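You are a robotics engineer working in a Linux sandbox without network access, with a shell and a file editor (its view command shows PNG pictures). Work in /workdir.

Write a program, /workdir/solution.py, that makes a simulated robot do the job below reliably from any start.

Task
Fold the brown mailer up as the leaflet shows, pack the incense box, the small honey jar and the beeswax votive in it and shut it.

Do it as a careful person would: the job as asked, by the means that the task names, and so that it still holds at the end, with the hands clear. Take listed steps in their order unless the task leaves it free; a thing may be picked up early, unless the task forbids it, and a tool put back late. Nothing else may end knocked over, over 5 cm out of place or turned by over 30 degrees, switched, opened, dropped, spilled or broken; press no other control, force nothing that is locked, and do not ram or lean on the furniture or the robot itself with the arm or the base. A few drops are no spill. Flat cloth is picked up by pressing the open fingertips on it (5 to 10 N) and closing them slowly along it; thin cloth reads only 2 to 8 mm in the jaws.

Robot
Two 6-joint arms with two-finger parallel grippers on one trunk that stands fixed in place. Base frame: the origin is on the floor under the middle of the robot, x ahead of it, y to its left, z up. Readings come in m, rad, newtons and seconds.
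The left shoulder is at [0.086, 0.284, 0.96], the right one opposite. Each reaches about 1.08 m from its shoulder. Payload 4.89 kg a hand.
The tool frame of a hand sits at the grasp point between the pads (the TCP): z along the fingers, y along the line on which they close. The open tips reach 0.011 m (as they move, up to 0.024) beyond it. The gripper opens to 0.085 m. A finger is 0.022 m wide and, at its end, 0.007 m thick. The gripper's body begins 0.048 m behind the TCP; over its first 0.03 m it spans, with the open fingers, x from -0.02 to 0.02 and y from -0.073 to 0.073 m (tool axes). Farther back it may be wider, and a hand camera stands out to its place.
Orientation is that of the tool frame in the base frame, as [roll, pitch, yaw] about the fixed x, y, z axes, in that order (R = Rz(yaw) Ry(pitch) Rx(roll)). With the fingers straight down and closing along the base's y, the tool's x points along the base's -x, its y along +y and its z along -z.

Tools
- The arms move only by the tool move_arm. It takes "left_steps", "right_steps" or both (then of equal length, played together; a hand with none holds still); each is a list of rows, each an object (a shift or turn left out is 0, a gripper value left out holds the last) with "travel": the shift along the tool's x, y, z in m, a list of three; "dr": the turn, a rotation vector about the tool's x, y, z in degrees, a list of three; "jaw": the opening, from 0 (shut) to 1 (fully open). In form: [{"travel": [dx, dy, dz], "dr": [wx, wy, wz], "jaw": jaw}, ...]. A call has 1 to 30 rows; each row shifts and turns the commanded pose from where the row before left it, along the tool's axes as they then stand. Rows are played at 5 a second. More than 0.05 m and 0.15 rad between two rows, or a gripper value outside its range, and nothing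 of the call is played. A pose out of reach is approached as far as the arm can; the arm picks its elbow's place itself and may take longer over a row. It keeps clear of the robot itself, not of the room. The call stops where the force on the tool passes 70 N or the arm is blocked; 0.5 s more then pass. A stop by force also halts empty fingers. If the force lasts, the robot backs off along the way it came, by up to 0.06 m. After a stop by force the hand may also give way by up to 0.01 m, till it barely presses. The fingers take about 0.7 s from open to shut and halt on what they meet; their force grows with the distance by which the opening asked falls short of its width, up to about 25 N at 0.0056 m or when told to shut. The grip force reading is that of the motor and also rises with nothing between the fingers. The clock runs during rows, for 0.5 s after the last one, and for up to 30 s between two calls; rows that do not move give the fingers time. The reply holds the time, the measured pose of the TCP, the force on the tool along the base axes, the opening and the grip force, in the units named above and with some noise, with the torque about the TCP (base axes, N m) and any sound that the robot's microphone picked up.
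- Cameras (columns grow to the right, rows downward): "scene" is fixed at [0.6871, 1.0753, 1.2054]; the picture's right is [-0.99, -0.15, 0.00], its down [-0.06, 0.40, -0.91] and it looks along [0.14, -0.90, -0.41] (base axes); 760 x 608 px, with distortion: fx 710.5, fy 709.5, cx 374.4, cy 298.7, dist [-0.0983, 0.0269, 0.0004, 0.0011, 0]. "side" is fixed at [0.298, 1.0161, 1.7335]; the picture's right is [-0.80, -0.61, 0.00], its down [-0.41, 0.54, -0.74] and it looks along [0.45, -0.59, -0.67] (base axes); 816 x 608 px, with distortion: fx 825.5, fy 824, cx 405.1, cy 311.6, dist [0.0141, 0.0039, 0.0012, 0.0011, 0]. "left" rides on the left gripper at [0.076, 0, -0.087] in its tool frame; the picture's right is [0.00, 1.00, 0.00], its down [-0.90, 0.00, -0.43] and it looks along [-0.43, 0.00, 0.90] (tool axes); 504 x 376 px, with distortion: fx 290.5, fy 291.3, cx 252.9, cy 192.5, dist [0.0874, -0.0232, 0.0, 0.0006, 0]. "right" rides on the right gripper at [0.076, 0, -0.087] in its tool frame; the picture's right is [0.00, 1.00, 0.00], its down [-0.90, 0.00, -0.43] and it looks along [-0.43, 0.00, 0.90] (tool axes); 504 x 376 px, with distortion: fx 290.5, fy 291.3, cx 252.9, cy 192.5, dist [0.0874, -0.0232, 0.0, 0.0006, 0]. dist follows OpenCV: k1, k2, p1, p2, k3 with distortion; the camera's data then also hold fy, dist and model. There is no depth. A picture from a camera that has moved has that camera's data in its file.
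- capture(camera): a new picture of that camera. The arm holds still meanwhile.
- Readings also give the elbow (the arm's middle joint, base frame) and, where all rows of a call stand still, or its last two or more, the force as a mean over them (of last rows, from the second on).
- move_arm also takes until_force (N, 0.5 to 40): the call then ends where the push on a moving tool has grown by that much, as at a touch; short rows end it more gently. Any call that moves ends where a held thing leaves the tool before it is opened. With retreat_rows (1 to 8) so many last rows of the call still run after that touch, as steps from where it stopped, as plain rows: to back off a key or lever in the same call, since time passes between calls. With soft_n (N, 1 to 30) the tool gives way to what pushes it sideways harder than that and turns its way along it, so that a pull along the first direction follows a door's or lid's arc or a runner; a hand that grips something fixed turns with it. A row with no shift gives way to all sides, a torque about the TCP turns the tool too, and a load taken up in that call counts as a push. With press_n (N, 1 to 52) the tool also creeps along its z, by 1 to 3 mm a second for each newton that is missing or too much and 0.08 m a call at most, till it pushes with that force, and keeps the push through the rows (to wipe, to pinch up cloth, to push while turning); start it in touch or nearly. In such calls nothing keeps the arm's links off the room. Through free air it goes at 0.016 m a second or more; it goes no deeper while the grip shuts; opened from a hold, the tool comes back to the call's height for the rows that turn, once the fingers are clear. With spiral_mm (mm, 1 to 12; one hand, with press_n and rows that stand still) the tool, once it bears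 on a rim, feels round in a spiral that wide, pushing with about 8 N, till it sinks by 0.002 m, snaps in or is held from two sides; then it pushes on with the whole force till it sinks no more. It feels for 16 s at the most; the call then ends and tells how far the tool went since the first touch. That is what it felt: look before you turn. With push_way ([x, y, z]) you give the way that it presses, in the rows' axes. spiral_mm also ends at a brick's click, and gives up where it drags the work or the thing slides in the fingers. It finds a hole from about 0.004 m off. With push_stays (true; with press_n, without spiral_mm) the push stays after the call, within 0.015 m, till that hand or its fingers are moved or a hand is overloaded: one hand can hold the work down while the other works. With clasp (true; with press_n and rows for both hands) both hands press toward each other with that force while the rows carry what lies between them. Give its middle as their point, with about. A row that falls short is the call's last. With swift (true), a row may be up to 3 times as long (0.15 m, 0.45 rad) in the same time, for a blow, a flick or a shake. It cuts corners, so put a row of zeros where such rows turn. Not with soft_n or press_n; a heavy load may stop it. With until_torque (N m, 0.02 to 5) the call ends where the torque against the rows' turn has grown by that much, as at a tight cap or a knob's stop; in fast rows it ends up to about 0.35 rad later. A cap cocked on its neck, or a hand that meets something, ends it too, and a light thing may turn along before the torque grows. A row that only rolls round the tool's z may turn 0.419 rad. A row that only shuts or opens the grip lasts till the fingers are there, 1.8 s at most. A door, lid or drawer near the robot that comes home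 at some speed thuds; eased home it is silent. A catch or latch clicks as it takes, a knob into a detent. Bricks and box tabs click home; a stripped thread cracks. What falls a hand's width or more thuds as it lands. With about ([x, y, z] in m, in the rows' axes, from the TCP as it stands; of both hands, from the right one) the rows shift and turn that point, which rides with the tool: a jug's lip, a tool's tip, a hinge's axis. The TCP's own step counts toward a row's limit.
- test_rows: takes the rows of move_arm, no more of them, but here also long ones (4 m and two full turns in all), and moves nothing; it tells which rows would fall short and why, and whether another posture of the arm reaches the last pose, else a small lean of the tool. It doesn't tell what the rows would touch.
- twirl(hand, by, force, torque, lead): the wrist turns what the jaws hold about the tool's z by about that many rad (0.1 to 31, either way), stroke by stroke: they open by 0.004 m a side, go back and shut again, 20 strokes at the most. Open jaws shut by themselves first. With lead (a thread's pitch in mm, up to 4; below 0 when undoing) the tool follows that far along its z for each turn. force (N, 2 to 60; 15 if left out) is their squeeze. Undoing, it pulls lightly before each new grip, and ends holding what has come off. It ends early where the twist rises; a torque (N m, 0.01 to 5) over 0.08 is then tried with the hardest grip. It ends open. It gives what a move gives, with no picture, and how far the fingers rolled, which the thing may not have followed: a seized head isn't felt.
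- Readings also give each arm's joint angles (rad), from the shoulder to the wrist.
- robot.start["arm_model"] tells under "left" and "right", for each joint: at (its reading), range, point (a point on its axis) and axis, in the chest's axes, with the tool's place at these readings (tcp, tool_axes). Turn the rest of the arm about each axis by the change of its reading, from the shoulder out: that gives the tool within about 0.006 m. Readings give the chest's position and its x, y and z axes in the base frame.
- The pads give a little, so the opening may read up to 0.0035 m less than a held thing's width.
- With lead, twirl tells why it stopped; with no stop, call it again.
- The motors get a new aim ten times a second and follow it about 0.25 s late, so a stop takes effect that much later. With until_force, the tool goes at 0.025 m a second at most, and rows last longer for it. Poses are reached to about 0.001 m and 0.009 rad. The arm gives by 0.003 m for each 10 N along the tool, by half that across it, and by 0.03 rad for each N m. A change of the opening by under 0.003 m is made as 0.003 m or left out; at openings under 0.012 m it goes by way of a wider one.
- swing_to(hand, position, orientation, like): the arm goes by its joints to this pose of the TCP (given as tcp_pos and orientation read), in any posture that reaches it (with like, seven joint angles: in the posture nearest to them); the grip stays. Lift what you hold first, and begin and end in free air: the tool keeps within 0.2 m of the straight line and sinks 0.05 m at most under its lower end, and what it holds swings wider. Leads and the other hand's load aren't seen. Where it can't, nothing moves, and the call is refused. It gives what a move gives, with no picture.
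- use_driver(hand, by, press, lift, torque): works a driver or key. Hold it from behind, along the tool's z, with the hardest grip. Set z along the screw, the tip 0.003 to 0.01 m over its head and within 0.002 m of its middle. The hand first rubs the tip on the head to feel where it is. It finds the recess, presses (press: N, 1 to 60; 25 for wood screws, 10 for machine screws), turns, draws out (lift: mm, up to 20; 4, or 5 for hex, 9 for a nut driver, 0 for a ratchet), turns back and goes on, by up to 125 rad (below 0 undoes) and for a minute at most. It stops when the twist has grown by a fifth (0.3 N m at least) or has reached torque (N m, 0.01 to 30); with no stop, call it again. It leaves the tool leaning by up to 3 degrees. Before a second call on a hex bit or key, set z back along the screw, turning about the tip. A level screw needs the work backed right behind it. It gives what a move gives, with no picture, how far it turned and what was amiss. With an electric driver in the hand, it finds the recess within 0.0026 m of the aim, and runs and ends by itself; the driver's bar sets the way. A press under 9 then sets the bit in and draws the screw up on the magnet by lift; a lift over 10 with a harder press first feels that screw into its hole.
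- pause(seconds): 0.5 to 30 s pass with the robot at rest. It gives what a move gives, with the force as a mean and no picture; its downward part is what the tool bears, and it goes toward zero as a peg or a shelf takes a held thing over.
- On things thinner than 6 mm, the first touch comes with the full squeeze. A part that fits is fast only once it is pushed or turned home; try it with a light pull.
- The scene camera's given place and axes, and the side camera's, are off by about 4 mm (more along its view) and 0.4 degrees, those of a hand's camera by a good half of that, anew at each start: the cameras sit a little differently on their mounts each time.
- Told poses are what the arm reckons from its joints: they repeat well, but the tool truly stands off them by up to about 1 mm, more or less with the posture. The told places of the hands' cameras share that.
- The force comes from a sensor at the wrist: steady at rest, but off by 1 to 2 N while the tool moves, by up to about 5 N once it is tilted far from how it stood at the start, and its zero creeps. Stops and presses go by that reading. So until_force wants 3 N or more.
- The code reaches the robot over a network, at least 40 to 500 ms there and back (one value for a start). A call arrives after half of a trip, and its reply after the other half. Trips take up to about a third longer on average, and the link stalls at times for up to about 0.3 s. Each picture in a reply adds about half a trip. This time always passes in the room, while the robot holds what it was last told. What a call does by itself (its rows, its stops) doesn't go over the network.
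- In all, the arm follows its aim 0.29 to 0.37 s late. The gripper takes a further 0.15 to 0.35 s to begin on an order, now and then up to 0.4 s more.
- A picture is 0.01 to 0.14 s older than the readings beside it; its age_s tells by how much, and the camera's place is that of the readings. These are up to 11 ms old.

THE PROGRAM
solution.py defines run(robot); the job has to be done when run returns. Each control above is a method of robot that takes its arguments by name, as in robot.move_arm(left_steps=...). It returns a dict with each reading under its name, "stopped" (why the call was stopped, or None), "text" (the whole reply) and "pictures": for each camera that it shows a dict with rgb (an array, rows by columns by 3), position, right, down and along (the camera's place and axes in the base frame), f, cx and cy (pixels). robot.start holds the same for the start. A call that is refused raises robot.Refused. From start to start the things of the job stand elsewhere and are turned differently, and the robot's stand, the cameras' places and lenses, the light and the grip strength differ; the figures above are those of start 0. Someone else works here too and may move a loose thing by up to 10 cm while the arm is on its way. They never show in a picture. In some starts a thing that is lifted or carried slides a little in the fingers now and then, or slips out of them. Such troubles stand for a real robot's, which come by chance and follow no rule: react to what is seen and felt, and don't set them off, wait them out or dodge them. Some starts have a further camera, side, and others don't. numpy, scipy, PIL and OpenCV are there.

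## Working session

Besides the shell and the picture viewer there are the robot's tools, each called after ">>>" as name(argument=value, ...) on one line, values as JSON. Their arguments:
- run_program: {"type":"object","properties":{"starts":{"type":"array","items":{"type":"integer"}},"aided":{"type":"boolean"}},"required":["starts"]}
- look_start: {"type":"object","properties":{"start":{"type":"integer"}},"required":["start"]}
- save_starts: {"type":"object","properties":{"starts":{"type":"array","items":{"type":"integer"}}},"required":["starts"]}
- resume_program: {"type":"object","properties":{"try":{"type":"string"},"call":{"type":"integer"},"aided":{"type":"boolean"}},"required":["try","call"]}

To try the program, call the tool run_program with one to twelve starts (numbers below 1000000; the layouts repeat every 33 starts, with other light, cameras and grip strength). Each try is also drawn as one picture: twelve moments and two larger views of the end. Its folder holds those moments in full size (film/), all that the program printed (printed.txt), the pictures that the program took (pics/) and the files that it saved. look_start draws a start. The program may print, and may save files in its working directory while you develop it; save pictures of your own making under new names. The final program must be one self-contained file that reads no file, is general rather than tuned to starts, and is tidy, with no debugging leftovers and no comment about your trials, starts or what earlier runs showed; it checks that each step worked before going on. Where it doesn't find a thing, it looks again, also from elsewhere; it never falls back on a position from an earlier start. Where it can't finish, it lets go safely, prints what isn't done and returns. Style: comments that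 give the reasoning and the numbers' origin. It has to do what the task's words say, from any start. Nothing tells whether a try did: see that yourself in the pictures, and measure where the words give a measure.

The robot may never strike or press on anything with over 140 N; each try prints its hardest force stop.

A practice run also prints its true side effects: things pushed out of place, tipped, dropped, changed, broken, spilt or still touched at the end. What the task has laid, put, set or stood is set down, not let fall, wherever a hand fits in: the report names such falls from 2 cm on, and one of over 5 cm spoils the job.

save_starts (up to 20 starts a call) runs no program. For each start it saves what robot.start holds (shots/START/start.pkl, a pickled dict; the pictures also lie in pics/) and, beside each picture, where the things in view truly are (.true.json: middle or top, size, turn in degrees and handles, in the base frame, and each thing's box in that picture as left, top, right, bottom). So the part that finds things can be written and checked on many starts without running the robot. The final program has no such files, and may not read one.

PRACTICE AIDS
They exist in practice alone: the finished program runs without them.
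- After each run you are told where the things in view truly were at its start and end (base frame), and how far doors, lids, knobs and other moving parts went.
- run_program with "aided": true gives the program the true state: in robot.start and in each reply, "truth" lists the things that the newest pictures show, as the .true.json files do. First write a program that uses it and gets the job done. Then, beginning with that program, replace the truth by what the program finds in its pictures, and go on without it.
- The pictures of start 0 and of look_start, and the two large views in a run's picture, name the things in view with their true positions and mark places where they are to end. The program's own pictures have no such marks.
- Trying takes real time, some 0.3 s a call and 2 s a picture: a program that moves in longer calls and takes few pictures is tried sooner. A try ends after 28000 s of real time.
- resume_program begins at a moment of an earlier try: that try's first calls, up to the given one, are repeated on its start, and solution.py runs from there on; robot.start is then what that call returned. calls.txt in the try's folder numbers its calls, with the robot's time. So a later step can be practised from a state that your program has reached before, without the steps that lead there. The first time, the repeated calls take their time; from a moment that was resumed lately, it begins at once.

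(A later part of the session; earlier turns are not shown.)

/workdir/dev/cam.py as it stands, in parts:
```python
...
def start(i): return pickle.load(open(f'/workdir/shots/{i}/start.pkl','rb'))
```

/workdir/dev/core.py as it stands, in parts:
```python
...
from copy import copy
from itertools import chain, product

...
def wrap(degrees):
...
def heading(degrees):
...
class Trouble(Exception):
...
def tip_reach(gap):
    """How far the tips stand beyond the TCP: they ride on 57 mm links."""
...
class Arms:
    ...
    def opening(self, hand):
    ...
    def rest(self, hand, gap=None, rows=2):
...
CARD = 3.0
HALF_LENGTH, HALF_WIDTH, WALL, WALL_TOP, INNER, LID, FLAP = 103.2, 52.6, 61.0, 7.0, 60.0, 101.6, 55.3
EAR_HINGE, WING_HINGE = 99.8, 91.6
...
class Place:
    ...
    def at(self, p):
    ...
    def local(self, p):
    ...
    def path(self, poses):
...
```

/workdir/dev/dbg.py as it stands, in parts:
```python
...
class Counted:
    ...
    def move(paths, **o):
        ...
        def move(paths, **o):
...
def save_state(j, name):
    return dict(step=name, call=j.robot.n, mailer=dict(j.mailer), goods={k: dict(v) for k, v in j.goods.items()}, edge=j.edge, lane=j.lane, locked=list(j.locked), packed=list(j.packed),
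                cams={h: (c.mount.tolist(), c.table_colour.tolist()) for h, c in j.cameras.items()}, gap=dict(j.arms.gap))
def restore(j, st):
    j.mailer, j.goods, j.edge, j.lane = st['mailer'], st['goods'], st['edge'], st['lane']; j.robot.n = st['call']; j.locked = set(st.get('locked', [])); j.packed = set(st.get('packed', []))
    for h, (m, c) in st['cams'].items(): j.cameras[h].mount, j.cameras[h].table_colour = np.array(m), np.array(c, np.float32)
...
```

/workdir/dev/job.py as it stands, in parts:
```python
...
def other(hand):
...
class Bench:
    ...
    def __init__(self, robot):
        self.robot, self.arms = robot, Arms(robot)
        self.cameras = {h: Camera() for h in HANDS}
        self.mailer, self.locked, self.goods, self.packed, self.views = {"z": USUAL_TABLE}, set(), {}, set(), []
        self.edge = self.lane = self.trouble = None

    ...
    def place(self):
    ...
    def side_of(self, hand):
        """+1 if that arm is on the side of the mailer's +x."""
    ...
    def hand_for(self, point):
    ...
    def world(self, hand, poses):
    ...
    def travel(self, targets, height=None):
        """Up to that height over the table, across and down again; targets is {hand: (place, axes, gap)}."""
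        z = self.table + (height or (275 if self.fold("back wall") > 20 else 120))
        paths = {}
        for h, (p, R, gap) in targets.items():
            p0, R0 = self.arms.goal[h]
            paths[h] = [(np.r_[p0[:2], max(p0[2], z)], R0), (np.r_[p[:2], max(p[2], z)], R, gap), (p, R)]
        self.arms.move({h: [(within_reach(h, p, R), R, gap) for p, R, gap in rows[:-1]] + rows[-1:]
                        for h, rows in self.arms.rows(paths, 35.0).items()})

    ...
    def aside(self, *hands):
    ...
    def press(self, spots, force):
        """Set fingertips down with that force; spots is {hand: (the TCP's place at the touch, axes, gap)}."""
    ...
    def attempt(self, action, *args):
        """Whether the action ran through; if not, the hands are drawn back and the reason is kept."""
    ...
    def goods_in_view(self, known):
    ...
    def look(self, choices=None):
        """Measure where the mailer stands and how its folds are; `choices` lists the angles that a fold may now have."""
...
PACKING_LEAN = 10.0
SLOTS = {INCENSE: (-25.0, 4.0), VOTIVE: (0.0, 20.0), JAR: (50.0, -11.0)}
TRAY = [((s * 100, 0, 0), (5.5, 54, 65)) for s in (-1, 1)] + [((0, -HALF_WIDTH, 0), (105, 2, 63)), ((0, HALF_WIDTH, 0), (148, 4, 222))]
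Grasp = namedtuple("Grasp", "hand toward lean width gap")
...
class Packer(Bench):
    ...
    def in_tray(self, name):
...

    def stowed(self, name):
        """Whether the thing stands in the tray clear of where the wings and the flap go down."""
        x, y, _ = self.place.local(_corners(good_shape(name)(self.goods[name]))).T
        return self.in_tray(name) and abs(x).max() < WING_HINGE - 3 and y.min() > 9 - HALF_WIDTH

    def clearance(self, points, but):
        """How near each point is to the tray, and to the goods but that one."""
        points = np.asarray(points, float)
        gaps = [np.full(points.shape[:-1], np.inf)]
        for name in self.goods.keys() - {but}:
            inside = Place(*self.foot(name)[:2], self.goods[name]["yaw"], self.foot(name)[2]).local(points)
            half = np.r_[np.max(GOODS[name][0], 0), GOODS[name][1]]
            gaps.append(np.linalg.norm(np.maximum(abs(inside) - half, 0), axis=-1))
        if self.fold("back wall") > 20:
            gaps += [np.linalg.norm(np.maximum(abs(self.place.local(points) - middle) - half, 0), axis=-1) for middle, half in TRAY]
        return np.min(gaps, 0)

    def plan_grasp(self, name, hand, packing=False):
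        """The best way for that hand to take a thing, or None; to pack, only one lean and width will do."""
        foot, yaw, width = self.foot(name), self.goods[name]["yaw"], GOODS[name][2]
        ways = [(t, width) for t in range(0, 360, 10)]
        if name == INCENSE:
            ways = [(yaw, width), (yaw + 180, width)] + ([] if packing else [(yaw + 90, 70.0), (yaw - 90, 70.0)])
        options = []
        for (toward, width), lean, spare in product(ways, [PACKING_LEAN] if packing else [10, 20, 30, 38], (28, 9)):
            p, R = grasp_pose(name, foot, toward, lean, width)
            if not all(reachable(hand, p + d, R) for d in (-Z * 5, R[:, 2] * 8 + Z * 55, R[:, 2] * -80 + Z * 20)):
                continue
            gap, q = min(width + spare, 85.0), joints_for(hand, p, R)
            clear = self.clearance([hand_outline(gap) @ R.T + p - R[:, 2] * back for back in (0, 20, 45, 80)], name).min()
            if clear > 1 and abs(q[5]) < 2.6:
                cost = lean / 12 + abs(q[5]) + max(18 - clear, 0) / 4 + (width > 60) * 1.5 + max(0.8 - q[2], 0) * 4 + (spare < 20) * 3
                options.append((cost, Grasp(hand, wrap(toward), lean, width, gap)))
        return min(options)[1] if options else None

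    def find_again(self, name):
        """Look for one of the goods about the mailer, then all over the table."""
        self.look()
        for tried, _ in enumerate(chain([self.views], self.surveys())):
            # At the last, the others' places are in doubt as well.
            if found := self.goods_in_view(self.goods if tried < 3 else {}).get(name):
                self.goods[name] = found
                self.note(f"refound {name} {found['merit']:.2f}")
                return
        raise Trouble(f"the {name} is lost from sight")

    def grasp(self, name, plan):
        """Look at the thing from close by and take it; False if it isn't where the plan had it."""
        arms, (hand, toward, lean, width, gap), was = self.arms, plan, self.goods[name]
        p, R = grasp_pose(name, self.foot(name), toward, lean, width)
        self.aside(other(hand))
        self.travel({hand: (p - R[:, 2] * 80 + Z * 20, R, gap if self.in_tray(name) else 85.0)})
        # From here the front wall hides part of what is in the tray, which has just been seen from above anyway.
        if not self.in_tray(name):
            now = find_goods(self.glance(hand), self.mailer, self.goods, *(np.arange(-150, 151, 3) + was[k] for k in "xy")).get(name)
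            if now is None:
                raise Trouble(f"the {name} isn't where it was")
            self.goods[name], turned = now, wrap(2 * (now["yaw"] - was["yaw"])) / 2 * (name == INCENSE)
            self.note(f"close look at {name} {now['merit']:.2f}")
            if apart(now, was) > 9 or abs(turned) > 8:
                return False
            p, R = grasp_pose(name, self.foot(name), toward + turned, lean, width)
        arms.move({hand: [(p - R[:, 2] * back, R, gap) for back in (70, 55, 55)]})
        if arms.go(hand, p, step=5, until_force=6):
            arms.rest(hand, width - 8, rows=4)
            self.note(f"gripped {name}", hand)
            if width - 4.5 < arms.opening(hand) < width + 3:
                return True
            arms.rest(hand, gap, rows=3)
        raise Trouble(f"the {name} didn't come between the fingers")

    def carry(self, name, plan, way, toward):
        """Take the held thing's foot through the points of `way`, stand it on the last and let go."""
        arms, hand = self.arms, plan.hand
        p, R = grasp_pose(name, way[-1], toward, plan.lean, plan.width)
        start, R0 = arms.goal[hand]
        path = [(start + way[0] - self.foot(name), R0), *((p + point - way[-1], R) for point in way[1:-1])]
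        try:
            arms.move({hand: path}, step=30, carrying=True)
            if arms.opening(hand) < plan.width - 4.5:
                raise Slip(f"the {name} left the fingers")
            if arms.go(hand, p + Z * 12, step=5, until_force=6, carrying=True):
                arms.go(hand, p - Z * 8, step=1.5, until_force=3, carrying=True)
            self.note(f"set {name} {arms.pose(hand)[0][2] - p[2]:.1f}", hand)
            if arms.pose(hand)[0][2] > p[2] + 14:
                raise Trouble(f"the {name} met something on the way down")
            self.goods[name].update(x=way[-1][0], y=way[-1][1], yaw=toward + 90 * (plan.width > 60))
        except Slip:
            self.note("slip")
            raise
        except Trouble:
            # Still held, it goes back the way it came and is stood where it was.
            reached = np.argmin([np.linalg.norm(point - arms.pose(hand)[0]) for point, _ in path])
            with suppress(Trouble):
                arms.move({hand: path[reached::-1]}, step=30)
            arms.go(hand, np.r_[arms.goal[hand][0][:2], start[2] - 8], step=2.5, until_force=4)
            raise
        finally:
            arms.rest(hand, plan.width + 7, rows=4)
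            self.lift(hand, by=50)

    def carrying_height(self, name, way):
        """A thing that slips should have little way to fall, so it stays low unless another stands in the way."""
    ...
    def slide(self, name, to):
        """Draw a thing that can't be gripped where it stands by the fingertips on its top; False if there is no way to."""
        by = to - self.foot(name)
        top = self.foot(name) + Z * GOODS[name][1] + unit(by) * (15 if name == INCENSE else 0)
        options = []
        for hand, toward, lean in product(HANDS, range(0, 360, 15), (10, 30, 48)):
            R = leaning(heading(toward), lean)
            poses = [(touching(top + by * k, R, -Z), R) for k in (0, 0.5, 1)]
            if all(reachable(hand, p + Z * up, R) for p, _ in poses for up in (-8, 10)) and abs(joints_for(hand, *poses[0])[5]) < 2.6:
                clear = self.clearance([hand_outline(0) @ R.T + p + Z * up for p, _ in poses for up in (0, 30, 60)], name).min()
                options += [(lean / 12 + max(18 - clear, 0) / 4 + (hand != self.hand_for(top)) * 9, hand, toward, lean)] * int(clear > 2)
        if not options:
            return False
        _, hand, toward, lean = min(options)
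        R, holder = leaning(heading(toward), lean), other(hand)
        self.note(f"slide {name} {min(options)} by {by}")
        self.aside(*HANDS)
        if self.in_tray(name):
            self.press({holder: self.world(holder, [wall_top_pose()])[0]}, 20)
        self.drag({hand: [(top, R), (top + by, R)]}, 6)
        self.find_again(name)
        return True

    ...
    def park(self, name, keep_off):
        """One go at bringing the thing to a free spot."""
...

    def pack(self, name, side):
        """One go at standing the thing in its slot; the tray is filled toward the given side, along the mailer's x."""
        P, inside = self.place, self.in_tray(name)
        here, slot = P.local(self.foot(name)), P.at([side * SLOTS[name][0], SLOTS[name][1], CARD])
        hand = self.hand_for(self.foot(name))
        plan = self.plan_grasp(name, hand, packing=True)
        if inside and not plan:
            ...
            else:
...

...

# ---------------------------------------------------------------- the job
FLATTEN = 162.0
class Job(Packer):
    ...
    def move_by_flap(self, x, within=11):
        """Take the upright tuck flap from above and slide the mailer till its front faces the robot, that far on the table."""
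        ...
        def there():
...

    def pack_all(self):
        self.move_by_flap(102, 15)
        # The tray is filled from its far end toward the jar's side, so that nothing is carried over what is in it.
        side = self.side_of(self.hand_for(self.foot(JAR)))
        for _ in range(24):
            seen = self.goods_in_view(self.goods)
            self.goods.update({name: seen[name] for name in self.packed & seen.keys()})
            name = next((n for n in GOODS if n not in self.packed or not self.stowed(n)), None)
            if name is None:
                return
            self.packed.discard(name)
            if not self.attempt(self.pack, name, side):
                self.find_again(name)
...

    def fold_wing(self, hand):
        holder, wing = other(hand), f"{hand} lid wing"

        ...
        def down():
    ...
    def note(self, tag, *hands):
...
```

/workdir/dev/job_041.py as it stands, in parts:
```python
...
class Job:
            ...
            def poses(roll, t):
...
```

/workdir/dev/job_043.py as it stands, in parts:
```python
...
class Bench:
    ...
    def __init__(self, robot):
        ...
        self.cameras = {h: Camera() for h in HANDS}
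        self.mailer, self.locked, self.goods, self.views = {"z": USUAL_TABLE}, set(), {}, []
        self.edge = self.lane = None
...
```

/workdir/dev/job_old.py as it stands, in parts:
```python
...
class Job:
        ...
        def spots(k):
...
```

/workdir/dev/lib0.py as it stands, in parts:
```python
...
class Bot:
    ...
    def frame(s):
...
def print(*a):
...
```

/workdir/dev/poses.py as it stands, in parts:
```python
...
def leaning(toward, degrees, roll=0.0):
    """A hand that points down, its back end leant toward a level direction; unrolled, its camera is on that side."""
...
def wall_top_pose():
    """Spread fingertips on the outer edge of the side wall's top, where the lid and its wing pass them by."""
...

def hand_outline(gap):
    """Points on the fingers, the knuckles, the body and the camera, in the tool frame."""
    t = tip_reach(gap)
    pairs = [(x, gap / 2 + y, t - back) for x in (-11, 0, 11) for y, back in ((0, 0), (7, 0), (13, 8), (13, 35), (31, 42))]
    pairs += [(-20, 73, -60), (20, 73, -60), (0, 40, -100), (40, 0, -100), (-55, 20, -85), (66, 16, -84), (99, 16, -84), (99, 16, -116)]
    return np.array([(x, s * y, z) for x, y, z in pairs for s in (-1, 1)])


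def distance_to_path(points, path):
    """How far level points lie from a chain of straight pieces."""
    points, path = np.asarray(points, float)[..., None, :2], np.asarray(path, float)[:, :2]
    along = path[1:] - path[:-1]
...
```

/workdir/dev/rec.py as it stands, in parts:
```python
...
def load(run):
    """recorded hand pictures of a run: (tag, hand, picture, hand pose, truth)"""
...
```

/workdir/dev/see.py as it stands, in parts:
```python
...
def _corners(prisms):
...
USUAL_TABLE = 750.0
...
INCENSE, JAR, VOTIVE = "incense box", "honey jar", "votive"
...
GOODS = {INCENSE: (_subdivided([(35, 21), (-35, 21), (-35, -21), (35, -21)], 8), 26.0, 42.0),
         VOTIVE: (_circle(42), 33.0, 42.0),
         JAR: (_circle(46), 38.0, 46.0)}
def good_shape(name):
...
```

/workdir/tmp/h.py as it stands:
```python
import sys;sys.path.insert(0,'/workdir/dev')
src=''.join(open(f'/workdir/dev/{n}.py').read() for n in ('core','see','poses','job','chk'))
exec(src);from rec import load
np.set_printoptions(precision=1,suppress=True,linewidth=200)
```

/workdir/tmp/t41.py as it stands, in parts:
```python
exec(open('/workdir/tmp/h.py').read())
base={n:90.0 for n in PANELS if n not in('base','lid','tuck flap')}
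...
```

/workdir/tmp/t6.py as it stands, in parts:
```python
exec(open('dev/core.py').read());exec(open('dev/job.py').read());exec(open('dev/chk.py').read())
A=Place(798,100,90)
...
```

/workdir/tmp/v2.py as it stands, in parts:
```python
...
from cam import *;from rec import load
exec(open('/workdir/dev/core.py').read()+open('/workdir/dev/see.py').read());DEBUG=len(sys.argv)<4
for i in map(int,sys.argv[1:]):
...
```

```bash
cd /workdir && python3 - <<'EOF'
s=open('dev/job.py').read()
def rep(a,b,n=1):
    global s
    assert s.count(a)>=1,a
    s=s.replace(a,b)
rep("""SLOTS = {INCENSE: (-25.0, 4.0), VOTIVE: (0.0, 20.0), JAR: (50.0, -11.0)}
""","")
rep("""self.mailer, self.locked, self.goods, self.packed, self.views = {"z": USUAL_TABLE}, set(), {}, set(), []""",
    """self.mailer, self.locked, self.goods, self.views = {"z": USUAL_TABLE}, set(), {}, []""")
a=s.index("    def stowed(self, name):"); b=s.index("    def clearance(self")
s=s[:a]+s[b:]
rep("arms.rest(hand, width - 8, rows=4)","arms.rest(hand, width - 12, rows=4)")
rep("if width - 4.5 < arms.opening(hand) < width + 3:","if width - 3.5 < arms.opening(hand) < width + 3:")
rep("if arms.opening(hand) < plan.width - 4.5:","if arms.opening(hand) < plan.width - 3.5:")
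rep("""        R, holder = leaning(heading(toward), lean), other(hand)
""","""        R = leaning(heading(toward), lean)
""")
rep("""        if self.in_tray(name):
            self.press({holder: self.world(holder, [wall_top_pose()])[0]}, 20)
""","")
a=s.index("    def pack(self, name, side):"); b=s.index("# ---------------------------------------------------------------- the job")
s=s[:a]+'''    def slot(self, name):
        """Where in the tray the thing is to stand."""
        x = {n: self.place.local(self.foot(n))[0] for n in GOODS}
        # The tray is filled toward the jar's side, so that the jar isn't carried over the others.
        side = np.copysign(1, -x[INCENSE] if self.in_tray(INCENSE) else x[JAR])
        slots = {INCENSE: (-60, 4), VOTIVE: (0, 20), JAR: (50, -11)}
        if self.in_tray(VOTIVE) and side * x[VOTIVE] > 36:
            # Slipped into the jar's end, the votive can't be gripped again, so the two change places.
            slots.update({VOTIVE: (64, 0), JAR: (0, 20)})
        return np.array([side * slots[name][0], slots[name][1], CARD])

    def stowed(self, name):
        """Whether the thing stands in the tray clear of where the wings and the flap go down."""
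        x, y, _ = self.place.local(_corners(good_shape(name)(self.goods[name]))).T
        return self.in_tray(name) and abs(x).max() < WING_HINGE - 3 and y.min() > 9 - HALF_WIDTH and np.ptp(x) < 56

    def packed(self, name):
        """Whether the thing is stowed and leaves room for the fingers that bring the next; none comes after the jar."""
        here, slot = self.place.local(self.foot(name)), self.slot(name)
        roomy = abs(here[0]) > abs(slot[0]) - 5 if slot[0] else np.linalg.norm(here - slot) < 10
        return self.stowed(name) and (roomy or name == JAR)

    def pack(self, name):
        """One go at bringing the thing to its slot."""
        P, inside, hand = self.place, self.in_tray(name), self.hand_for(self.foot(name))
        here, slot = P.local(self.foot(name)), self.slot(name)
        if self.stowed(name) and slot[0]:
            return self.push_to_end(hand, here, slot[0])
        plan = self.plan_grasp(name, hand, packing=True)
        if inside and not plan:
            raise Trouble(f"the {name} can't be gripped where it lies in the tray")
        if not plan or not inside and abs(here[0]) < 200:
            self.park(name, lambda spots: abs(spots[:, 1] - self.lane) < 260)
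        elif self.grasp(name, plan):
            self.note(f"pack {name} {plan}")
            foot, slot = self.foot(name), P.at([np.clip(slot[0], -25, 25), *slot[1:]] if name == INCENSE else slot)
            if inside:
                way = [foot + Z * 14, slot + Z * 14, slot]
            else:
                # The hand passes the upright lid's wing on its outside, rises there and crosses the side wall.
                wide, over = self.side_of(hand) * 245, Z * (WALL + 20)
                way = [foot, P.at([wide, here[1], 0]) if abs(here[0]) < 245 else foot, P.at([wide, 0, 0])]
                way = [*(np.array(way) + self.carrying_height(name, way)), way[-1] + Z * CARD + over, slot + over, slot]
            self.carry(name, plan, way, P.yaw - 90)
            self.find_again(name)

    def push_to_end(self, hand, here, x):
        """The knuckles don't fit beside the end wall, so shut fingers push a thing the rest of the way there."""
        R, y = leaning(-Y, PACKING_LEAN), np.clip(here[1], -20, 20)
        tips = self.place.path([(np.array([middle - np.sign(x) * behind, y, z]) - R[:, 2] * tip_reach(0), R, 0.0)
                                for middle, behind, z in ((here[0], 39, 60), (here[0], 39, 12), (x, 31, 12), (x, 38, 12), (x, 38, 70))])
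        self.aside(other(hand))
        self.travel({hand: tips[0]})
        self.arms.move({hand: tips[1:3]}, step=6, until_force=6)
        self.note("pushed", hand)
        self.arms.move({hand: tips[3:]}, step=15)
        self.look()


'''+s[b:]
a=s.index("    def pack_all(self):"); b=s.index("    def fold_wing(self")
s=s[:a]+'''    def pack_all(self):
        self.move_by_flap(102, 15)
        for _ in range(20):
            self.goods.update({name: seen for name, seen in self.goods_in_view(self.goods).items() if self.in_tray(name)})
            name = next((n for n in GOODS if not self.packed(n)), None)
            if name is None:
                return
            if not self.attempt(self.pack, name):
                self.find_again(name)
        raise Trouble(f"the {name} couldn't be packed: {self.trouble}")

'''+s[b:]
open('dev/job.py','w').write(s)
s=open('dev/poses.py').read()
a=s.index("def hand_outline(gap):"); b=s.index("def distance_to_path")
s=s[:a]+'''def hand_outline(gap):
    """Points along the edges of the fingers, the knuckles, the body and the camera, in the tool frame."""
    t, g = tip_reach(gap), gap / 2
    lines = [[(s * 11, g, t), (s * 11, g + 7, t), (s * 8, g + 13, t - 8), (s * 8, g + 13, t - 35), (s * 14, g + 30, t - 43),
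              (s * 14, 70, -80), (s * 28, 28, -100), (s * 28, 28, -200)] for s in (-1, 1)]
    lines += [[(-39, 0, -200), (-55, 20, -122), (-55, 20, -85), (66, 16, -84), (99, 16, -84), (99, 16, -116), (39, 0, -200)]]
    half = np.vstack([np.linspace(a, b, 2 + int(np.linalg.norm(np.subtract(b, a)) / 7)) for line in lines for a, b in zip(line, line[1:])])
    return np.vstack([half, half * [1, -1, 1]])


'''+s[b:]
open('dev/poses.py','w').write(s)
s=open('dev/dbg.py').read()
s=s.replace(", packed=list(j.packed)","").replace("; j.packed = set(st.get('packed', []))","")
open('dev/dbg.py','w').write(s)
EOF
cat > tmp/t42.py <<'EOF'
exec(open('/workdir/tmp/h.py').read())
import time,pickle
class R: start=pickle.load(open('/workdir/shots/0/start.pkl','rb'))
j=Job(R); j.edge=598; j.lane=100; j.mailer=dict(x=700,y=100,yaw=-90,z=740,**{'back wall':90}); j.locked={'a'}
P=j.place
def put(n,x,y,yaw=0): p=P.at([x,y,0]); j.goods[n]=dict(x=p[0],y=p[1],yaw=yaw,z=740)
t=time.time()
for name in (VOTIVE,JAR,INCENSE):
  print(name)
  for y in (20,10,0,-11,-25):
    row=''
    for x in (-25,-10,0,10,20,30,40,50,60,130,145,160,175,200):
        j.goods={}
        if name!=INCENSE: put(INCENSE,-60,4)
        if name==JAR: put(VOTIVE,0,20)
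        put(name,x,y); pl=j.plan_grasp(name,j.hand_for(j.foot(name)),packing=x<100)
        row+=f"{x}:"+(f"{pl.toward:.0f}/{pl.lean:.0f}/{pl.gap:.0f} " if pl else '- ')
    print(' y',y,row)
print(time.time()-t,len(hand_outline(50)))
EOF
python3 tmp/t42.py
```

```text
votive
 y 20 -25:- -10:- 0:- 10:- 20:- 30:- 40:- 50:- 60:- 130:- 145:-120/20/70 160:-130/30/70 175:-140/20/70 200:-160/10/70 
 y 10 -25:- -10:- 0:- 10:-180/10/70 20:-180/10/70 30:-180/10/51 40:- 50:- 60:- 130:- 145:-120/20/70 160:-130/30/70 175:-140/10/70 200:-160/10/70 
 y 0 -25:- -10:- 0:150/10/51 10:-160/10/70 20:-180/10/70 30:170/10/70 40:150/10/51 50:- 60:- 130:-110/30/51 145:-120/20/70 160:-110/10/70 175:-140/10/70 200:-160/10/70 
 y -11 -25:- -10:- 0:- 10:-170/10/70 20:-180/10/70 30:170/10/70 40:- 50:- 60:- 130:-100/38/70 145:-110/10/70 160:-120/10/70 175:-130/10/70 200:-160/10/70 
 y -25 -25:90/10/70 -10:100/10/70 0:100/10/70 10:-180/10/70 20:-180/10/70 30:-100/10/70 40:-100/10/70 50:-100/10/70 60:-90/10/70 130:-100/10/70 145:-110/10/70 160:-130/10/70 175:-130/10/70 200:-160/10/70 
honey jar
 y 20 -25:- -10:- 0:- 10:- 20:- 30:- 40:- 50:- 60:- 130:-180/20/74 145:-120/30/74 160:-130/30/74 175:-140/20/74 200:-160/10/74 
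 y 10 -25:- -10:- 0:-180/10/55 10:-180/10/74 20:- 30:- 40:- 50:- 60:- 130:-180/10/74 145:-120/20/74 160:-130/30/74 175:-140/10/74 200:-160/10/74 
 y 0 -25:- -10:- 0:-150/10/74 10:-150/10/74 20:-150/10/74 30:-150/10/74 40:- 50:- 60:- 130:-180/10/74 145:-120/10/74 160:-110/10/74 175:-140/10/74 200:-160/10/74 
 y -11 -25:- -10:- 0:-160/10/74 10:-160/10/74 20:-160/10/74 30:-160/10/74 40:- 50:- 60:- 130:-180/10/74 145:-110/10/74 160:-120/10/74 175:-130/10/74 200:-160/10/74 
 y -25 -25:-180/10/74 -10:-180/10/74 0:-180/10/74 10:-180/10/74 20:-180/10/74 30:-180/10/74 40:-100/10/74 50:-100/10/74 60:-100/10/74 130:-100/10/74 145:-110/10/74 160:-130/10/74 175:-140/10/74 200:-160/10/74 
incense box
 y 20 -25:- -10:- 0:- 10:- 20:- 30:- 40:- 50:- 60:- 130:-90/30/85 145:-90/20/85 160:-90/10/85 175:-180/10/70 200:-180/10/70 
 y 10 -25:-180/10/70 -10:-180/10/70 0:-180/10/70 10:-180/10/70 20:-180/10/70 30:-180/10/51 40:- 50:- 60:- 130:- 145:- 160:-90/30/85 175:-90/10/85 200:-180/10/70 
 y 0 -25:-180/10/70 -10:-180/10/70 0:-180/10/70 10:-180/10/70 20:-180/10/70 30:-180/10/51 40:- 50:- 60:- 130:- 145:- 160:-90/30/85 175:-90/10/85 200:-180/10/70 
 y -11 -25:-180/10/70 -10:-180/10/70 0:-180/10/70 10:-180/10/70 20:-180/10/70 30:-180/10/51 40:- 50:- 60:- 130:- 145:-90/30/85 160:-90/10/85 175:-90/10/85 200:-180/10/70 
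 y -25 -25:-180/10/70 -10:-180/10/70 0:-180/10/70 10:-180/10/70 20:-180/10/70 30:-180/10/51 40:- 50:- 60:- 130:-90/10/85 145:-90/10/85 160:-90/30/85 175:-90/10/85 200:-180/10/70 
48.53360295295715 330
```

```bash
cd /workdir && python3 - <<'EOF'
s=open('dev/job.py').read()
def rep(a,b,n=1):
    global s
    assert s.count(a)==1,a
    s=s.replace(a,b)
rep("""            clear = self.clearance([hand_outline(gap) @ R.T + p - R[:, 2] * back for back in (0, 20, 45, 80)], name).min()
""","""            stages = [(gap, back) for back in (80, 45, 20, 0)] + [((gap + width) / 2, 0), (width, 0)]
            clear = self.clearance(np.vstack([hand_outline(g) @ R.T + p - R[:, 2] * back for g, back in stages]), name).min()
""")
rep("""        options = []
        for (toward, width), lean, spare""","""        if self.in_tray(name):
            ways = [way for way in ways if abs(wrap(way[0] - self.place.yaw + 90)) < 35]
        options = []
        for (toward, width), lean, spare""")
rep("""            if found := self.goods_in_view(self.goods if tried < 3 else {}).get(name):
""","""            found = self.goods_in_view(self.goods if tried < 3 else {}).get(name)
            # A poor likeness is believed only near the way from where the thing was to the tray.
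            if found and (found["merit"] > 0.45 or distance_to_path([found["x"], found["y"]], [self.foot(name), self.place.origin]) < 130):
""")
open('dev/job.py','w').write(s)
s=open('dev/poses.py').read()
s=s.replace("def hand_outline(gap):","@cache\ndef hand_outline(gap):")
open('dev/poses.py','w').write(s)
s=open('dev/core.py').read()
s=s.replace("from itertools","from functools import cache\nfrom itertools")
open('dev/core.py','w').write(s)
EOF
python3 tmp/t42.py | cut -c1-190 | sed -n '1,12p;19p'; dev/b.sh
```

```text
votive
 y 20 -25:- -10:- 0:- 10:- 20:- 30:- 40:- 50:- 60:- 130:- 145:-130/30/70 160:-130/30/70 175:-140/20/70 200:-160/10/70 
 y 10 -25:- -10:- 0:- 10:-180/10/70 20:-180/10/70 30:-180/10/51 40:- 50:- 60:- 130:- 145:-120/10/70 160:-130/30/70 175:-140/10/70 200:-160/10/70 
 y 0 -25:- -10:- 0:150/10/51 10:-160/10/70 20:-180/10/70 30:170/10/70 40:150/10/51 50:- 60:- 130:-110/30/51 145:-120/20/70 160:-110/10/70 175:-140/10/70 200:-160/10/70 
 y -11 -25:- -10:- 0:- 10:-170/10/70 20:-180/10/70 30:170/10/70 40:- 50:- 60:- 130:-100/38/70 145:-110/20/70 160:-120/10/70 175:-130/10/70 200:-160/10/70 
 y -25 -25:- -10:- 0:- 10:-180/10/70 20:-180/10/70 30:-180/10/51 40:- 50:- 60:- 130:-100/10/70 145:-110/10/70 160:-120/10/70 175:-130/10/70 200:-160/10/70 
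honey jar
 y 20 -25:- -10:- 0:- 10:- 20:- 30:- 40:- 50:- 60:- 130:- 145:-130/20/74 160:-130/30/74 175:-140/20/74 200:-160/10/74 
 y 10 -25:- -10:- 0:-180/10/55 10:- 20:- 30:- 40:- 50:- 60:- 130:- 145:-120/10/74 160:-130/30/74 175:-140/10/74 200:-160/10/74 
 y 0 -25:- -10:- 0:-180/10/55 10:- 20:- 30:- 40:- 50:- 60:- 130:-100/38/55 145:-120/10/74 160:-110/10/74 175:-140/10/74 200:-160/10/74 
 y -11 -25:- -10:- 0:-180/10/55 10:-160/10/74 20:-160/10/74 30:-160/10/74 40:- 50:- 60:- 130:-100/38/74 145:-110/10/74 160:-120/10/74 175:-130/10/74 200:-160/10/74 
 y -25 -25:- -10:- 0:-180/10/74 10:-180/10/74 20:-180/10/74 30:-180/10/74 40:- 50:- 60:- 130:-100/10/74 145:-110/10/74 160:-120/10/74 175:-140/10/74 200:-160/10/74 
14.978042125701904 330
```

>>> run_program(starts=[66,68,70,71,73,74,75,76,78,79], aided=true)

```text
start 66: the program ran to its end; ended at 456 s after 252 calls; force stops 0; side effects: gift incense broken; picture: runs/049_start66/film.png
truly, at the start (base frame, m): brown mailer middle [0.764, 0.171, 0.741], turned -115.0 degrees; incense box middle [0.783, -0.085, 0.753], turned -32.0 degrees; brown mailer inside top [0.768, 0.17, 0.743], turned -115.0 degrees; small honey jar middle [0.937, 0.58, 0.759], turned -38.0 degrees; beeswax votive middle [0.847, 0.538, 0.756], turned -171.0 degrees; brown mailer left front ear middle [0.744, 0.317, 0.741], turned to -0.0 degrees (shut 90.0, open 0.0); brown mailer right inner wall middle [0.678, -0.01, 0.741], turned to 0.0 degrees (shut 90.0, open 0.0); brown mailer right front ear middle [0.638, 0.095, 0.741], turned to -0.0 degrees (shut 90.0, open 0.0); brown mailer right wall top middle [0.692, 0.02, 0.741], turned to 0.0 degrees (shut 90.0, open 0.0); brown mailer right outer wall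 middle [0.707, 0.05, 0.741], turned to -0.0 degrees (shut 90.0, open 0.0); brown mailer front wall middle [0.69, 0.207, 0.741], turned to -0.0 degrees (shut 90.0, open 0.0); brown mailer right back ear middle [0.785, 0.025, 0.741], turned to 0.0 degrees (shut 90.0, open 0.0); brown mailer left wall top middle [0.837, 0.323, 0.741], turned to 0.0 degrees (shut 90.0, open 0.0); brown mailer left outer wall middle [0.822, 0.292, 0.741], turned to -0.0 degrees (shut 90.0, open 0.0); brown mailer left inner wall middle [0.851, 0.353, 0.741], turned to 0.0 degrees (shut 90.0, open 0.0); brown mailer right lid wing middle [0.864, -0.003, 0.741], turned to 0.0 degrees (shut 90.0, open 0.0)
truly, at the end (base frame, m): brown mailer middle [0.764, 0.171, 0.741], turned -115.0 degrees; incense box middle [0.771, -0.101, 0.753], turned -36.0 degrees; brown mailer inside top [0.768, 0.17, 0.743], turned -115.0 degrees; small honey jar middle [0.937, 0.58, 0.759], turned -38.0 degrees; beeswax votive middle [0.847, 0.538, 0.756], turned -171.0 degrees; brown mailer front wall middle [0.69, 0.207, 0.741], turned to -0.0 degrees (shut 90.0, open 0.0); brown mailer right inner wall middle [0.678, -0.01, 0.741], turned to 0.0 degrees (shut 90.0, open 0.0); brown mailer right wall top middle [0.692, 0.02, 0.741], turned to 0.0 degrees (shut 90.0, open 0.0); brown mailer right outer wall middle [0.707, 0.05, 0.741], turned to -0.0 degrees (shut 90.0, open 0.0); brown mailer right back ear middle [0.785, 0.025, 0.741], turned to 0.0 degrees (shut 90.0, open 0.0); brown mailer left front ear middle [0.744, 0.317, 0.741], turned to -0.0 degrees (shut 90.0, open 0.0); brown mailer left outer wall middle [0.822, 0.292, 0.741], turned to -0.0 degrees (shut 90.0, open 0.0); brown mailer right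 front ear middle [0.638, 0.095, 0.741], turned to -0.0 degrees (shut 90.0, open 0.0); brown mailer right lid wing middle [0.864, -0.003, 0.741], turned to 0.0 degrees (shut 90.0, open 0.0); brown mailer back wall middle [0.839, 0.135, 0.741], turned to -0.0 degrees (shut 90.0, open 0.0); brown mailer left wall top middle [0.837, 0.323, 0.741], turned to 0.0 degrees (shut 90.0, open 0.0)
truly, parts that move: brown mailer left front ear turns from 90 (shut) to 0 (open) degrees: -0 at the start, -0 to -0 on the way, -0 at the end; brown mailer right inner wall turns from 90 (shut) to 0 (open) degrees: 0 at the start, 0 to 0 on the way, 0 at the end; brown mailer right front ear turns from 90 (shut) to 0 (open) degrees: -0 at the start, -0 to -0 on the way, -0 at the end; brown mailer right wall top turns from 90 (shut) to 0 (open) degrees: 0 at the start, 0 to 0 on the way, 0 at the end; brown mailer right outer wall turns from 90 (shut) to 0 (open) degrees: -0 at the start, -0 to -0 on the way, -0 at the end; brown mailer front wall turns from 90 (shut) to 0 (open) degrees: -0 at the start, -0 to -0 on the way, -0 at the end; brown mailer right back ear turns from 90 (shut) to 0 (open) degrees: 0 at the start, 0 to 0 on the way, 0 at the end; brown mailer left wall top turns from 90 (shut) to 0 (open) degrees: 0 at the start, 0 to 0 on the way, 0 at the end

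start 68: the program ran to its end; ended at 747 s after 346 calls; force stops 0; side effects: none; picture: runs/049_start68/film.png
truly, at the start (base frame, m): brown mailer middle [0.803, 0.332, 0.741], turned -137.0 degrees; incense box middle [0.907, -0.018, 0.753], turned -122.0 degrees; brown mailer inside top [0.806, 0.329, 0.743], turned -137.0 degrees; small honey jar middle [0.883, 0.607, 0.759], turned 157.0 degrees; beeswax votive middle [0.701, 0.505, 0.756], turned -46.0 degrees; brown mailer right inner wall middle [0.657, 0.194, 0.741], turned to 0.0 degrees (shut 90.0, open 0.0); brown mailer right wall top middle [0.681, 0.217, 0.741], turned to 0.0 degrees (shut 90.0, open 0.0); brown mailer right outer wall middle [0.706, 0.24, 0.741], turned to -0.0 degrees (shut 90.0, open 0.0); brown mailer right back ear middle [0.769, 0.188, 0.741], turned to 0.0 degrees (shut 90.0, open 0.0); brown mailer right lid wing middle [0.832, 0.133, 0.741], turned to 0.0 degrees (shut 90.0, open 0.0); brown mailer right front ear middle [0.658, 0.307, 0.741], turned to -0.0 degrees (shut 90.0, open 0.0)
truly, at the end (base frame, m): brown mailer middle [0.702, 0.097, 0.741], turned -90.0 degrees; incense box middle [0.703, 0.037, 0.756], turned 179.0 degrees; brown mailer inside top [0.706, 0.097, 0.743], turned -90.0 degrees; small honey jar middle [0.689, 0.147, 0.762], turned 138.0 degrees; beeswax votive middle [0.721, 0.097, 0.76], turned -66.0 degrees; brown mailer right wall top middle [0.701, -0.004, 0.803], turned to 80.6 degrees (shut 90.0, open 0.0); brown mailer left wall top middle [0.702, 0.197, 0.803], turned to 81.9 degrees (shut 90.0, open 0.0); brown mailer right front ear middle [0.671, -0.003, 0.771], turned to 89.5 degrees (shut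 90.0, open 0.0); brown mailer left front ear middle [0.672, 0.197, 0.771], turned to 89.5 degrees (shut 90.0, open 0.0); brown mailer right outer wall middle [0.701, -0.007, 0.772], turned to 89.6 degrees (shut 90.0, open 0.0); brown mailer right inner wall middle [0.701, 0.0, 0.774], turned to 98.6 degrees (shut 90.0, open 0.0); brown mailer right lid wing middle [0.702, 0.004, 0.778], turned to 89.0 degrees (shut 90.0, open 0.0); brown mailer left outer wall middle [0.702, 0.2, 0.772], turned to 89.6 degrees (shut 90.0, open 0.0); brown mailer left inner wall middle [0.702, 0.193, 0.773], turned to 97.3 degrees (shut 90.0, open 0.0); brown mailer left lid wing middle [0.703, 0.189, 0.778], turned to 89.0 degrees (shut 90.0, open 0.0); brown mailer right back ear middle [0.73, -0.004, 0.77], turned to 89.5 degrees (shut 90.0, open 0.0)
truly, parts that move: brown mailer right inner wall turns from 90 (shut) to 0 (open) degrees: 0 at the start, 0 to 109 on the way, 98.6 at the end; brown mailer right wall top turns from 90 (shut) to 0 (open) degrees: 0 at the start, 0 to 99.1 on the way, 80.6 at the end; brown mailer right outer wall turns from 90 (shut) to 0 (open) degrees: -0 at the start, -0.1 to 90.2 on the way, 89.6 at the end; brown mailer right back ear turns from 90 (shut) to 0 (open) degrees: 0 at the start, -78.8 to 155.4 on the way, 89.5 at the end; brown mailer right lid wing turns from 90 (shut) to 0 (open) degrees: 0 at the start, 0 to 165.4 on the way, 89 at the end; brown mailer right front ear turns from 90 (shut) to 0 (open) degrees: -0 at the start, -78.8 to 152 on the way, 89.5 at the end; brown mailer front wall turns from 90 (shut) to 0 (open) degrees: -0 at the start, -0 to 163.3 on the way, 89.2 at the end; brown mailer left front ear turns from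 90 (shut) to 0 (open) degrees: -0 at the start, -78.8 to 155.1 on the way, 89.5 at the end

start 70: the program ran to its end; ended at 769 s after 353 calls; force stops 0; side effects: none; picture: runs/049_start70/film.png
truly, at the start (base frame, m): brown mailer middle [0.761, 0.202, 0.741], turned -89.0 degrees; incense box middle [0.916, -0.022, 0.753], turned -90.0 degrees; brown mailer inside top [0.765, 0.202, 0.743], turned -89.0 degrees; small honey jar middle [0.856, 0.552, 0.759], turned -1.0 degrees; beeswax votive middle [0.893, 0.413, 0.756], turned 29.0 degrees; brown mailer right inner wall middle [0.763, 0.001, 0.741], turned to 0.0 degrees (shut 90.0, open 0.0); brown mailer right wall top middle [0.763, 0.034, 0.741], turned to 0.0 degrees (shut 90.0, open 0.0); brown mailer right front ear middle [0.681, 0.078, 0.741], turned to -0.0 degrees (shut 90.0, open 0.0); brown mailer right outer wall middle [0.762, 0.068, 0.741], turned to -0.0 degrees (shut 90.0, open 0.0); brown mailer left front ear middle [0.677, 0.324, 0.741], turned to -0.0 degrees (shut 90.0, open 0.0); brown mailer right back ear middle [0.844, 0.08, 0.741], turned to 0.0 degrees (shut 90.0, open 0.0); brown mailer front wall middle [0.678, 0.201, 0.741], turned to -0.0 degrees (shut 90.0, open 0.0); brown mailer left inner wall middle [0.758, 0.403, 0.741], turned to 0.0 degrees (shut 90.0, open 0.0); brown mailer left wall top middle [0.758, 0.37, 0.741], turned to 0.0 degrees (shut 90.0, open 0.0); brown mailer left outer wall middle [0.759, 0.336, 0.741], turned to -0.0 degrees (shut 90.0, open 0.0); brown mailer right lid wing middle [0.927, 0.09, 0.741], turned to 0.0 degrees (shut 90.0, open 0.0)
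truly, at the end (base frame, m): brown mailer middle [0.703, 0.098, 0.741], turned -89.0 degrees; incense box middle [0.704, 0.039, 0.756], turned 1.0 degrees; brown mailer inside top [0.707, 0.099, 0.743], turned -89.0 degrees; small honey jar middle [0.69, 0.148, 0.762], turned -20.0 degrees; beeswax votive middle [0.723, 0.099, 0.76], turned 20.0 degrees; brown mailer right wall top middle [0.705, -0.002, 0.803], turned to 81.9 degrees (shut 90.0, open 0.0); brown mailer left wall top middle [0.702, 0.199, 0.803], turned to 81.4 degrees (shut 90.0, open 0.0); brown mailer right front ear middle [0.675, -0.002, 0.771], turned to 89.5 degrees (shut 90.0, open 0.0); brown mailer left front ear middle [0.672, 0.198, 0.771], turned to 89.5 degrees (shut 90.0, open 0.0); brown mailer right outer wall middle [0.705, -0.005, 0.772], turned to 89.6 degrees (shut 90.0, open 0.0); brown mailer left outer wall middle [0.702, 0.202, 0.772], turned to 89.6 degrees (shut 90.0, open 0.0); brown mailer right inner wall middle [0.705, 0.002, 0.773], turned to 97.4 degrees (shut 90.0, open 0.0); brown mailer right lid wing middle [0.706, 0.006, 0.778], turned to 89.0 degrees (shut 90.0, open 0.0); brown mailer left inner wall middle [0.702, 0.195, 0.774], turned to 97.8 degrees (shut 90.0, open 0.0); brown mailer left lid wing middle [0.703, 0.191, 0.778], turned to 89.0 degrees (shut 90.0, open 0.0); brown mailer left back ear middle [0.731, 0.199, 0.77], turned to 89.5 degrees (shut 90.0, open 0.0)
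truly, parts that move: brown mailer right inner wall turns from 90 (shut) to 0 (open) degrees: 0 at the start, 0 to 106 on the way, 97.4 at the end; brown mailer right wall top turns from 90 (shut) to 0 (open) degrees: 0 at the start, 0 to 99.1 on the way, 81.9 at the end; brown mailer right front ear turns from 90 (shut) to 0 (open) degrees: -0 at the start, -78.8 to 152.3 on the way, 89.5 at the end; brown mailer right outer wall turns from 90 (shut) to 0 (open) degrees: -0 at the start, -0 to 90.4 on the way, 89.6 at the end; brown mailer left front ear turns from 90 (shut) to 0 (open) degrees: -0 at the start, -78.8 to 151.3 on the way, 89.5 at the end; brown mailer right back ear turns from 90 (shut) to 0 (open) degrees: 0 at the start, -78.8 to 155 on the way, 89.5 at the end; brown mailer front wall turns from 90 (shut) to 0 (open) degrees: -0 at the start, -0 to 163.2 on the way, 89.2 at the end; brown mailer left inner wall turns from 90 (shut) to 0 (open) degrees: 0 at the start, 0 to 109.1 on the way, 97.8 at the end

start 71: the program ran to its end; ended at 816 s after 349 calls; force stops 0; side effects: none; picture: runs/049_start71/film.png
truly, at the start (base frame, m): brown mailer middle [0.775, 0.097, 0.741], turned -112.0 degrees; incense box middle [0.795, -0.171, 0.753], turned 106.0 degrees; brown mailer inside top [0.778, 0.096, 0.743], turned -112.0 degrees; small honey jar middle [0.869, 0.425, 0.759], turned -9.0 degrees; beeswax votive middle [0.992, 0.347, 0.756], turned -151.0 degrees; brown mailer right inner wall middle [0.701, -0.09, 0.741], turned to 0.0 degrees (shut 90.0, open 0.0); brown mailer right wall top middle [0.713, -0.059, 0.741], turned to 0.0 degrees (shut 90.0, open 0.0); brown mailer right front ear middle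 [0.654, 0.013, 0.741], turned to -0.0 degrees (shut 90.0, open 0.0); brown mailer right outer wall middle [0.725, -0.027, 0.741], turned to -0.0 degrees (shut 90.0, open 0.0); brown mailer right back ear middle [0.805, -0.047, 0.741], turned to 0.0 degrees (shut 90.0, open 0.0); brown mailer front wall middle [0.698, 0.128, 0.741], turned to -0.0 degrees (shut 90.0, open 0.0); brown mailer left front ear middle [0.744, 0.242, 0.741], turned to -0.0 degrees (shut 90.0, open 0.0); brown mailer right lid wing middle [0.886, -0.07, 0.741], turned to 0.0 degrees (shut 90.0, open 0.0); brown mailer back wall middle [0.852, 0.067, 0.741], turned to -0.0 degrees (shut 90.0, open 0.0); brown mailer left inner wall middle [0.849, 0.284, 0.741], turned to 0.0 degrees (shut 90.0, open 0.0); brown mailer left wall top middle [0.837, 0.253, 0.741], turned to 0.0 degrees (shut 90.0, open 0.0)
truly, at the end (base frame, m): brown mailer middle [0.698, 0.096, 0.741], turned -91.0 degrees; incense box middle [0.7, 0.038, 0.756], turned 179.0 degrees; brown mailer inside top [0.702, 0.096, 0.743], turned -91.0 degrees; small honey jar middle [0.687, 0.147, 0.762], turned -19.0 degrees; beeswax votive middle [0.716, 0.097, 0.76], turned -152.0 degrees; brown mailer right wall top middle [0.696, -0.004, 0.803], turned to 82.0 degrees (shut 90.0, open 0.0); brown mailer left wall top middle [0.7, 0.196, 0.803], turned to 82.6 degrees (shut 90.0, open 0.0); brown mailer right front ear middle [0.667, -0.003, 0.771], turned to 89.5 degrees (shut 90.0, open 0.0); brown mailer left front ear middle [0.67, 0.197, 0.771], turned to 89.5 degrees (shut 90.0, open 0.0); brown mailer right outer wall middle [0.696, -0.007, 0.772], turned to 89.6 degrees (shut 90.0, open 0.0); brown mailer right lid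 wing middle [0.698, 0.004, 0.778], turned to 89.0 degrees (shut 90.0, open 0.0); brown mailer right inner wall middle [0.696, 0.0, 0.773], turned to 97.2 degrees (shut 90.0, open 0.0); brown mailer left outer wall middle [0.7, 0.2, 0.772], turned to 89.6 degrees (shut 90.0, open 0.0); brown mailer left lid wing middle [0.701, 0.189, 0.778], turned to 89.0 degrees (shut 90.0, open 0.0); brown mailer left inner wall middle [0.7, 0.193, 0.773], turned to 96.7 degrees (shut 90.0, open 0.0); brown mailer right back ear middle [0.725, -0.004, 0.77], turned to 89.5 degrees (shut 90.0, open 0.0)
truly, parts that move: brown mailer right inner wall turns from 90 (shut) to 0 (open) degrees: 0 at the start, 0 to 106.2 on the way, 97.2 at the end; brown mailer right wall top turns from 90 (shut) to 0 (open) degrees: 0 at the start, 0 to 99 on the way, 82 at the end; brown mailer right front ear turns from 90 (shut) to 0 (open) degrees: -0 at the start, -78.8 to 156.9 on the way, 89.5 at the end; brown mailer right outer wall turns from 90 (shut) to 0 (open) degrees: -0 at the start, -0 to 90.4 on the way, 89.6 at the end; brown mailer right back ear turns from 90 (shut) to 0 (open) degrees: 0 at the start, -78.6 to 152.3 on the way, 89.5 at the end; brown mailer front wall turns from 90 (shut) to 0 (open) degrees: -0 at the start, -0 to 163.1 on the way, 89.3 at the end; brown mailer left front ear turns from 90 (shut) to 0 (open) degrees: -0 at the start, -78.8 to 154 on the way, 89.5 at the end; brown mailer right lid wing turns from 90 (shut) to 0 (open) degrees: 0 at the start, 0 to 166.2 on the way, 89 at the end

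start 73: the program ran to its end; ended at 750 s after 354 calls; force stops 0; side effects: none; picture: runs/049_start73/film.png
truly, at the start (base frame, m): brown mailer middle [0.757, 0.182, 0.741], turned -92.0 degrees; incense box middle [0.918, -0.083, 0.753], turned -110.0 degrees; brown mailer inside top [0.761, 0.182, 0.743], turned -92.0 degrees; small honey jar middle [0.835, 0.632, 0.759], turned 112.0 degrees; beeswax votive middle [0.772, 0.501, 0.756], turned 96.0 degrees; brown mailer right front ear middle [0.671, 0.062, 0.741], turned to -0.0 degrees (shut 90.0, open 0.0); brown mailer right inner wall middle [0.75, -0.019, 0.741], turned to 0.0 degrees (shut 90.0, open 0.0); brown mailer right wall top middle [0.751, 0.014, 0.741], turned to 0.0 degrees (shut 90.0, open 0.0); brown mailer right outer wall middle [0.752, 0.048, 0.741], turned to -0.0 degrees (shut 90.0, open 0.0); brown mailer left front ear middle [0.68, 0.308, 0.741], turned to -0.0 degrees (shut 90.0, open 0.0); brown mailer front wall middle [0.674, 0.185, 0.741], turned to -0.0 degrees (shut 90.0, open 0.0); brown mailer right back ear middle [0.834, 0.056, 0.741], turned to 0.0 degrees (shut 90.0, open 0.0); brown mailer left inner wall middle [0.764, 0.383, 0.741], turned to 0.0 degrees (shut 90.0, open 0.0); brown mailer left wall top middle [0.763, 0.35, 0.741], turned to 0.0 degrees (shut 90.0, open 0.0); brown mailer left outer wall middle [0.762, 0.316, 0.741], turned to -0.0 degrees (shut 90.0, open 0.0); brown mailer back wall middle [0.84, 0.179, 0.741], turned to -0.0 degrees (shut 90.0, open 0.0)
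truly, at the end (base frame, m): brown mailer middle [0.696, 0.097, 0.741], turned -91.0 degrees; incense box middle [0.698, 0.038, 0.756], turned 179.0 degrees; brown mailer inside top [0.7, 0.097, 0.743], turned -91.0 degrees; small honey jar middle [0.685, 0.147, 0.762], turned 92.0 degrees; beeswax votive middle [0.715, 0.097, 0.76], turned 76.0 degrees; brown mailer right wall top middle [0.695, -0.003, 0.803], turned to 80.9 degrees (shut 90.0, open 0.0); brown mailer left wall top middle [0.697, 0.197, 0.803], turned to 82.0 degrees (shut 90.0, open 0.0); brown mailer right front ear middle [0.665, -0.003, 0.771], turned to 89.5 degrees (shut 90.0, open 0.0); brown mailer left front ear middle [0.667, 0.197, 0.771], turned to 89.5 degrees (shut 90.0, open 0.0); brown mailer right outer wall middle [0.695, -0.007, 0.772], turned to 89.6 degrees (shut 90.0, open 0.0); brown mailer right inner wall middle [0.695, 0.001, 0.774], turned to 98.4 degrees (shut 90.0, open 0.0); brown mailer right lid wing middle [0.696, 0.005, 0.778], turned to 89.0 degrees (shut 90.0, open 0.0); brown mailer left outer wall middle [0.697, 0.2, 0.772], turned to 89.6 degrees (shut 90.0, open 0.0); brown mailer left inner wall middle [0.697, 0.193, 0.773], turned to 97.3 degrees (shut 90.0, open 0.0); brown mailer left lid wing middle [0.698, 0.189, 0.778], turned to 89.0 degrees (shut 90.0, open 0.0); brown mailer right back ear middle [0.724, -0.003, 0.77], turned to 89.5 degrees (shut 90.0, open 0.0)
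truly, parts that move: brown mailer right front ear turns from 90 (shut) to 0 (open) degrees: -0 at the start, -78.8 to 154.5 on the way, 89.5 at the end; brown mailer right inner wall turns from 90 (shut) to 0 (open) degrees: 0 at the start, 0 to 109 on the way, 98.4 at the end; brown mailer right wall top turns from 90 (shut) to 0 (open) degrees: 0 at the start, 0 to 99.2 on the way, 80.9 at the end; brown mailer right outer wall turns from 90 (shut) to 0 (open) degrees: -0 at the start, -0 to 90.3 on the way, 89.6 at the end; brown mailer left front ear turns from 90 (shut) to 0 (open) degrees: -0 at the start, -78.8 to 153.6 on the way, 89.5 at the end; brown mailer front wall turns from 90 (shut) to 0 (open) degrees: -0 at the start, -0 to 163.3 on the way, 89.3 at the end; brown mailer right back ear turns from 90 (shut) to 0 (open) degrees: 0 at the start, -78.8 to 156.4 on the way, 89.5 at the end; brown mailer left inner wall turns from 90 (shut) to 0 (open) degrees: 0 at the start, 0 to 109.2 on the way, 97.3 at the end

start 74: the program ran to its end; ended at 774 s after 368 calls; force stops 0; side effects: none; picture: runs/049_start74/film.png
truly, at the start (base frame, m): brown mailer middle [0.734, 0.227, 0.741], turned -56.0 degrees; incense box middle [0.797, -0.097, 0.753], turned 124.0 degrees; brown mailer inside top [0.738, 0.23, 0.743], turned -56.0 degrees; small honey jar middle [0.871, 0.457, 0.759], turned 40.0 degrees; beeswax votive middle [0.868, 0.591, 0.756], turned -170.0 degrees; brown mailer left inner wall middle [0.623, 0.395, 0.741], turned to 0.0 degrees (shut 90.0, open 0.0); brown mailer left wall top middle [0.641, 0.367, 0.741], turned to 0.0 degrees (shut 90.0, open 0.0); brown mailer left outer wall middle [0.66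, 0.339, 0.741], turned to -0.0 degrees (shut 90.0, open 0.0); brown mailer left back ear middle [0.734, 0.375, 0.741], turned to 0.0 degrees (shut 90.0, open 0.0); brown mailer left front ear middle [0.598, 0.284, 0.741], turned to -0.0 degrees (shut 90.0, open 0.0); brown mailer left lid wing middle [0.808, 0.414, 0.741], turned to 0.0 degrees (shut 90.0, open 0.0); brown mailer right front ear middle [0.735, 0.08, 0.741], turned to -0.0 degrees (shut 90.0, open 0.0); brown mailer back wall middle [0.803, 0.274, 0.741], turned to -0.0 degrees (shut 90.0, open 0.0); brown mailer front wall middle [0.665, 0.181, 0.741], turned to -0.0 degrees (shut 90.0, open 0.0); brown mailer lid middle [0.871, 0.319, 0.741], turned to -0.0 degrees (shut 90.0, open 0.0); brown mailer right outer wall middle [0.809, 0.116, 0.741], turned to -0.0 degrees (shut 90.0, open 0.0)
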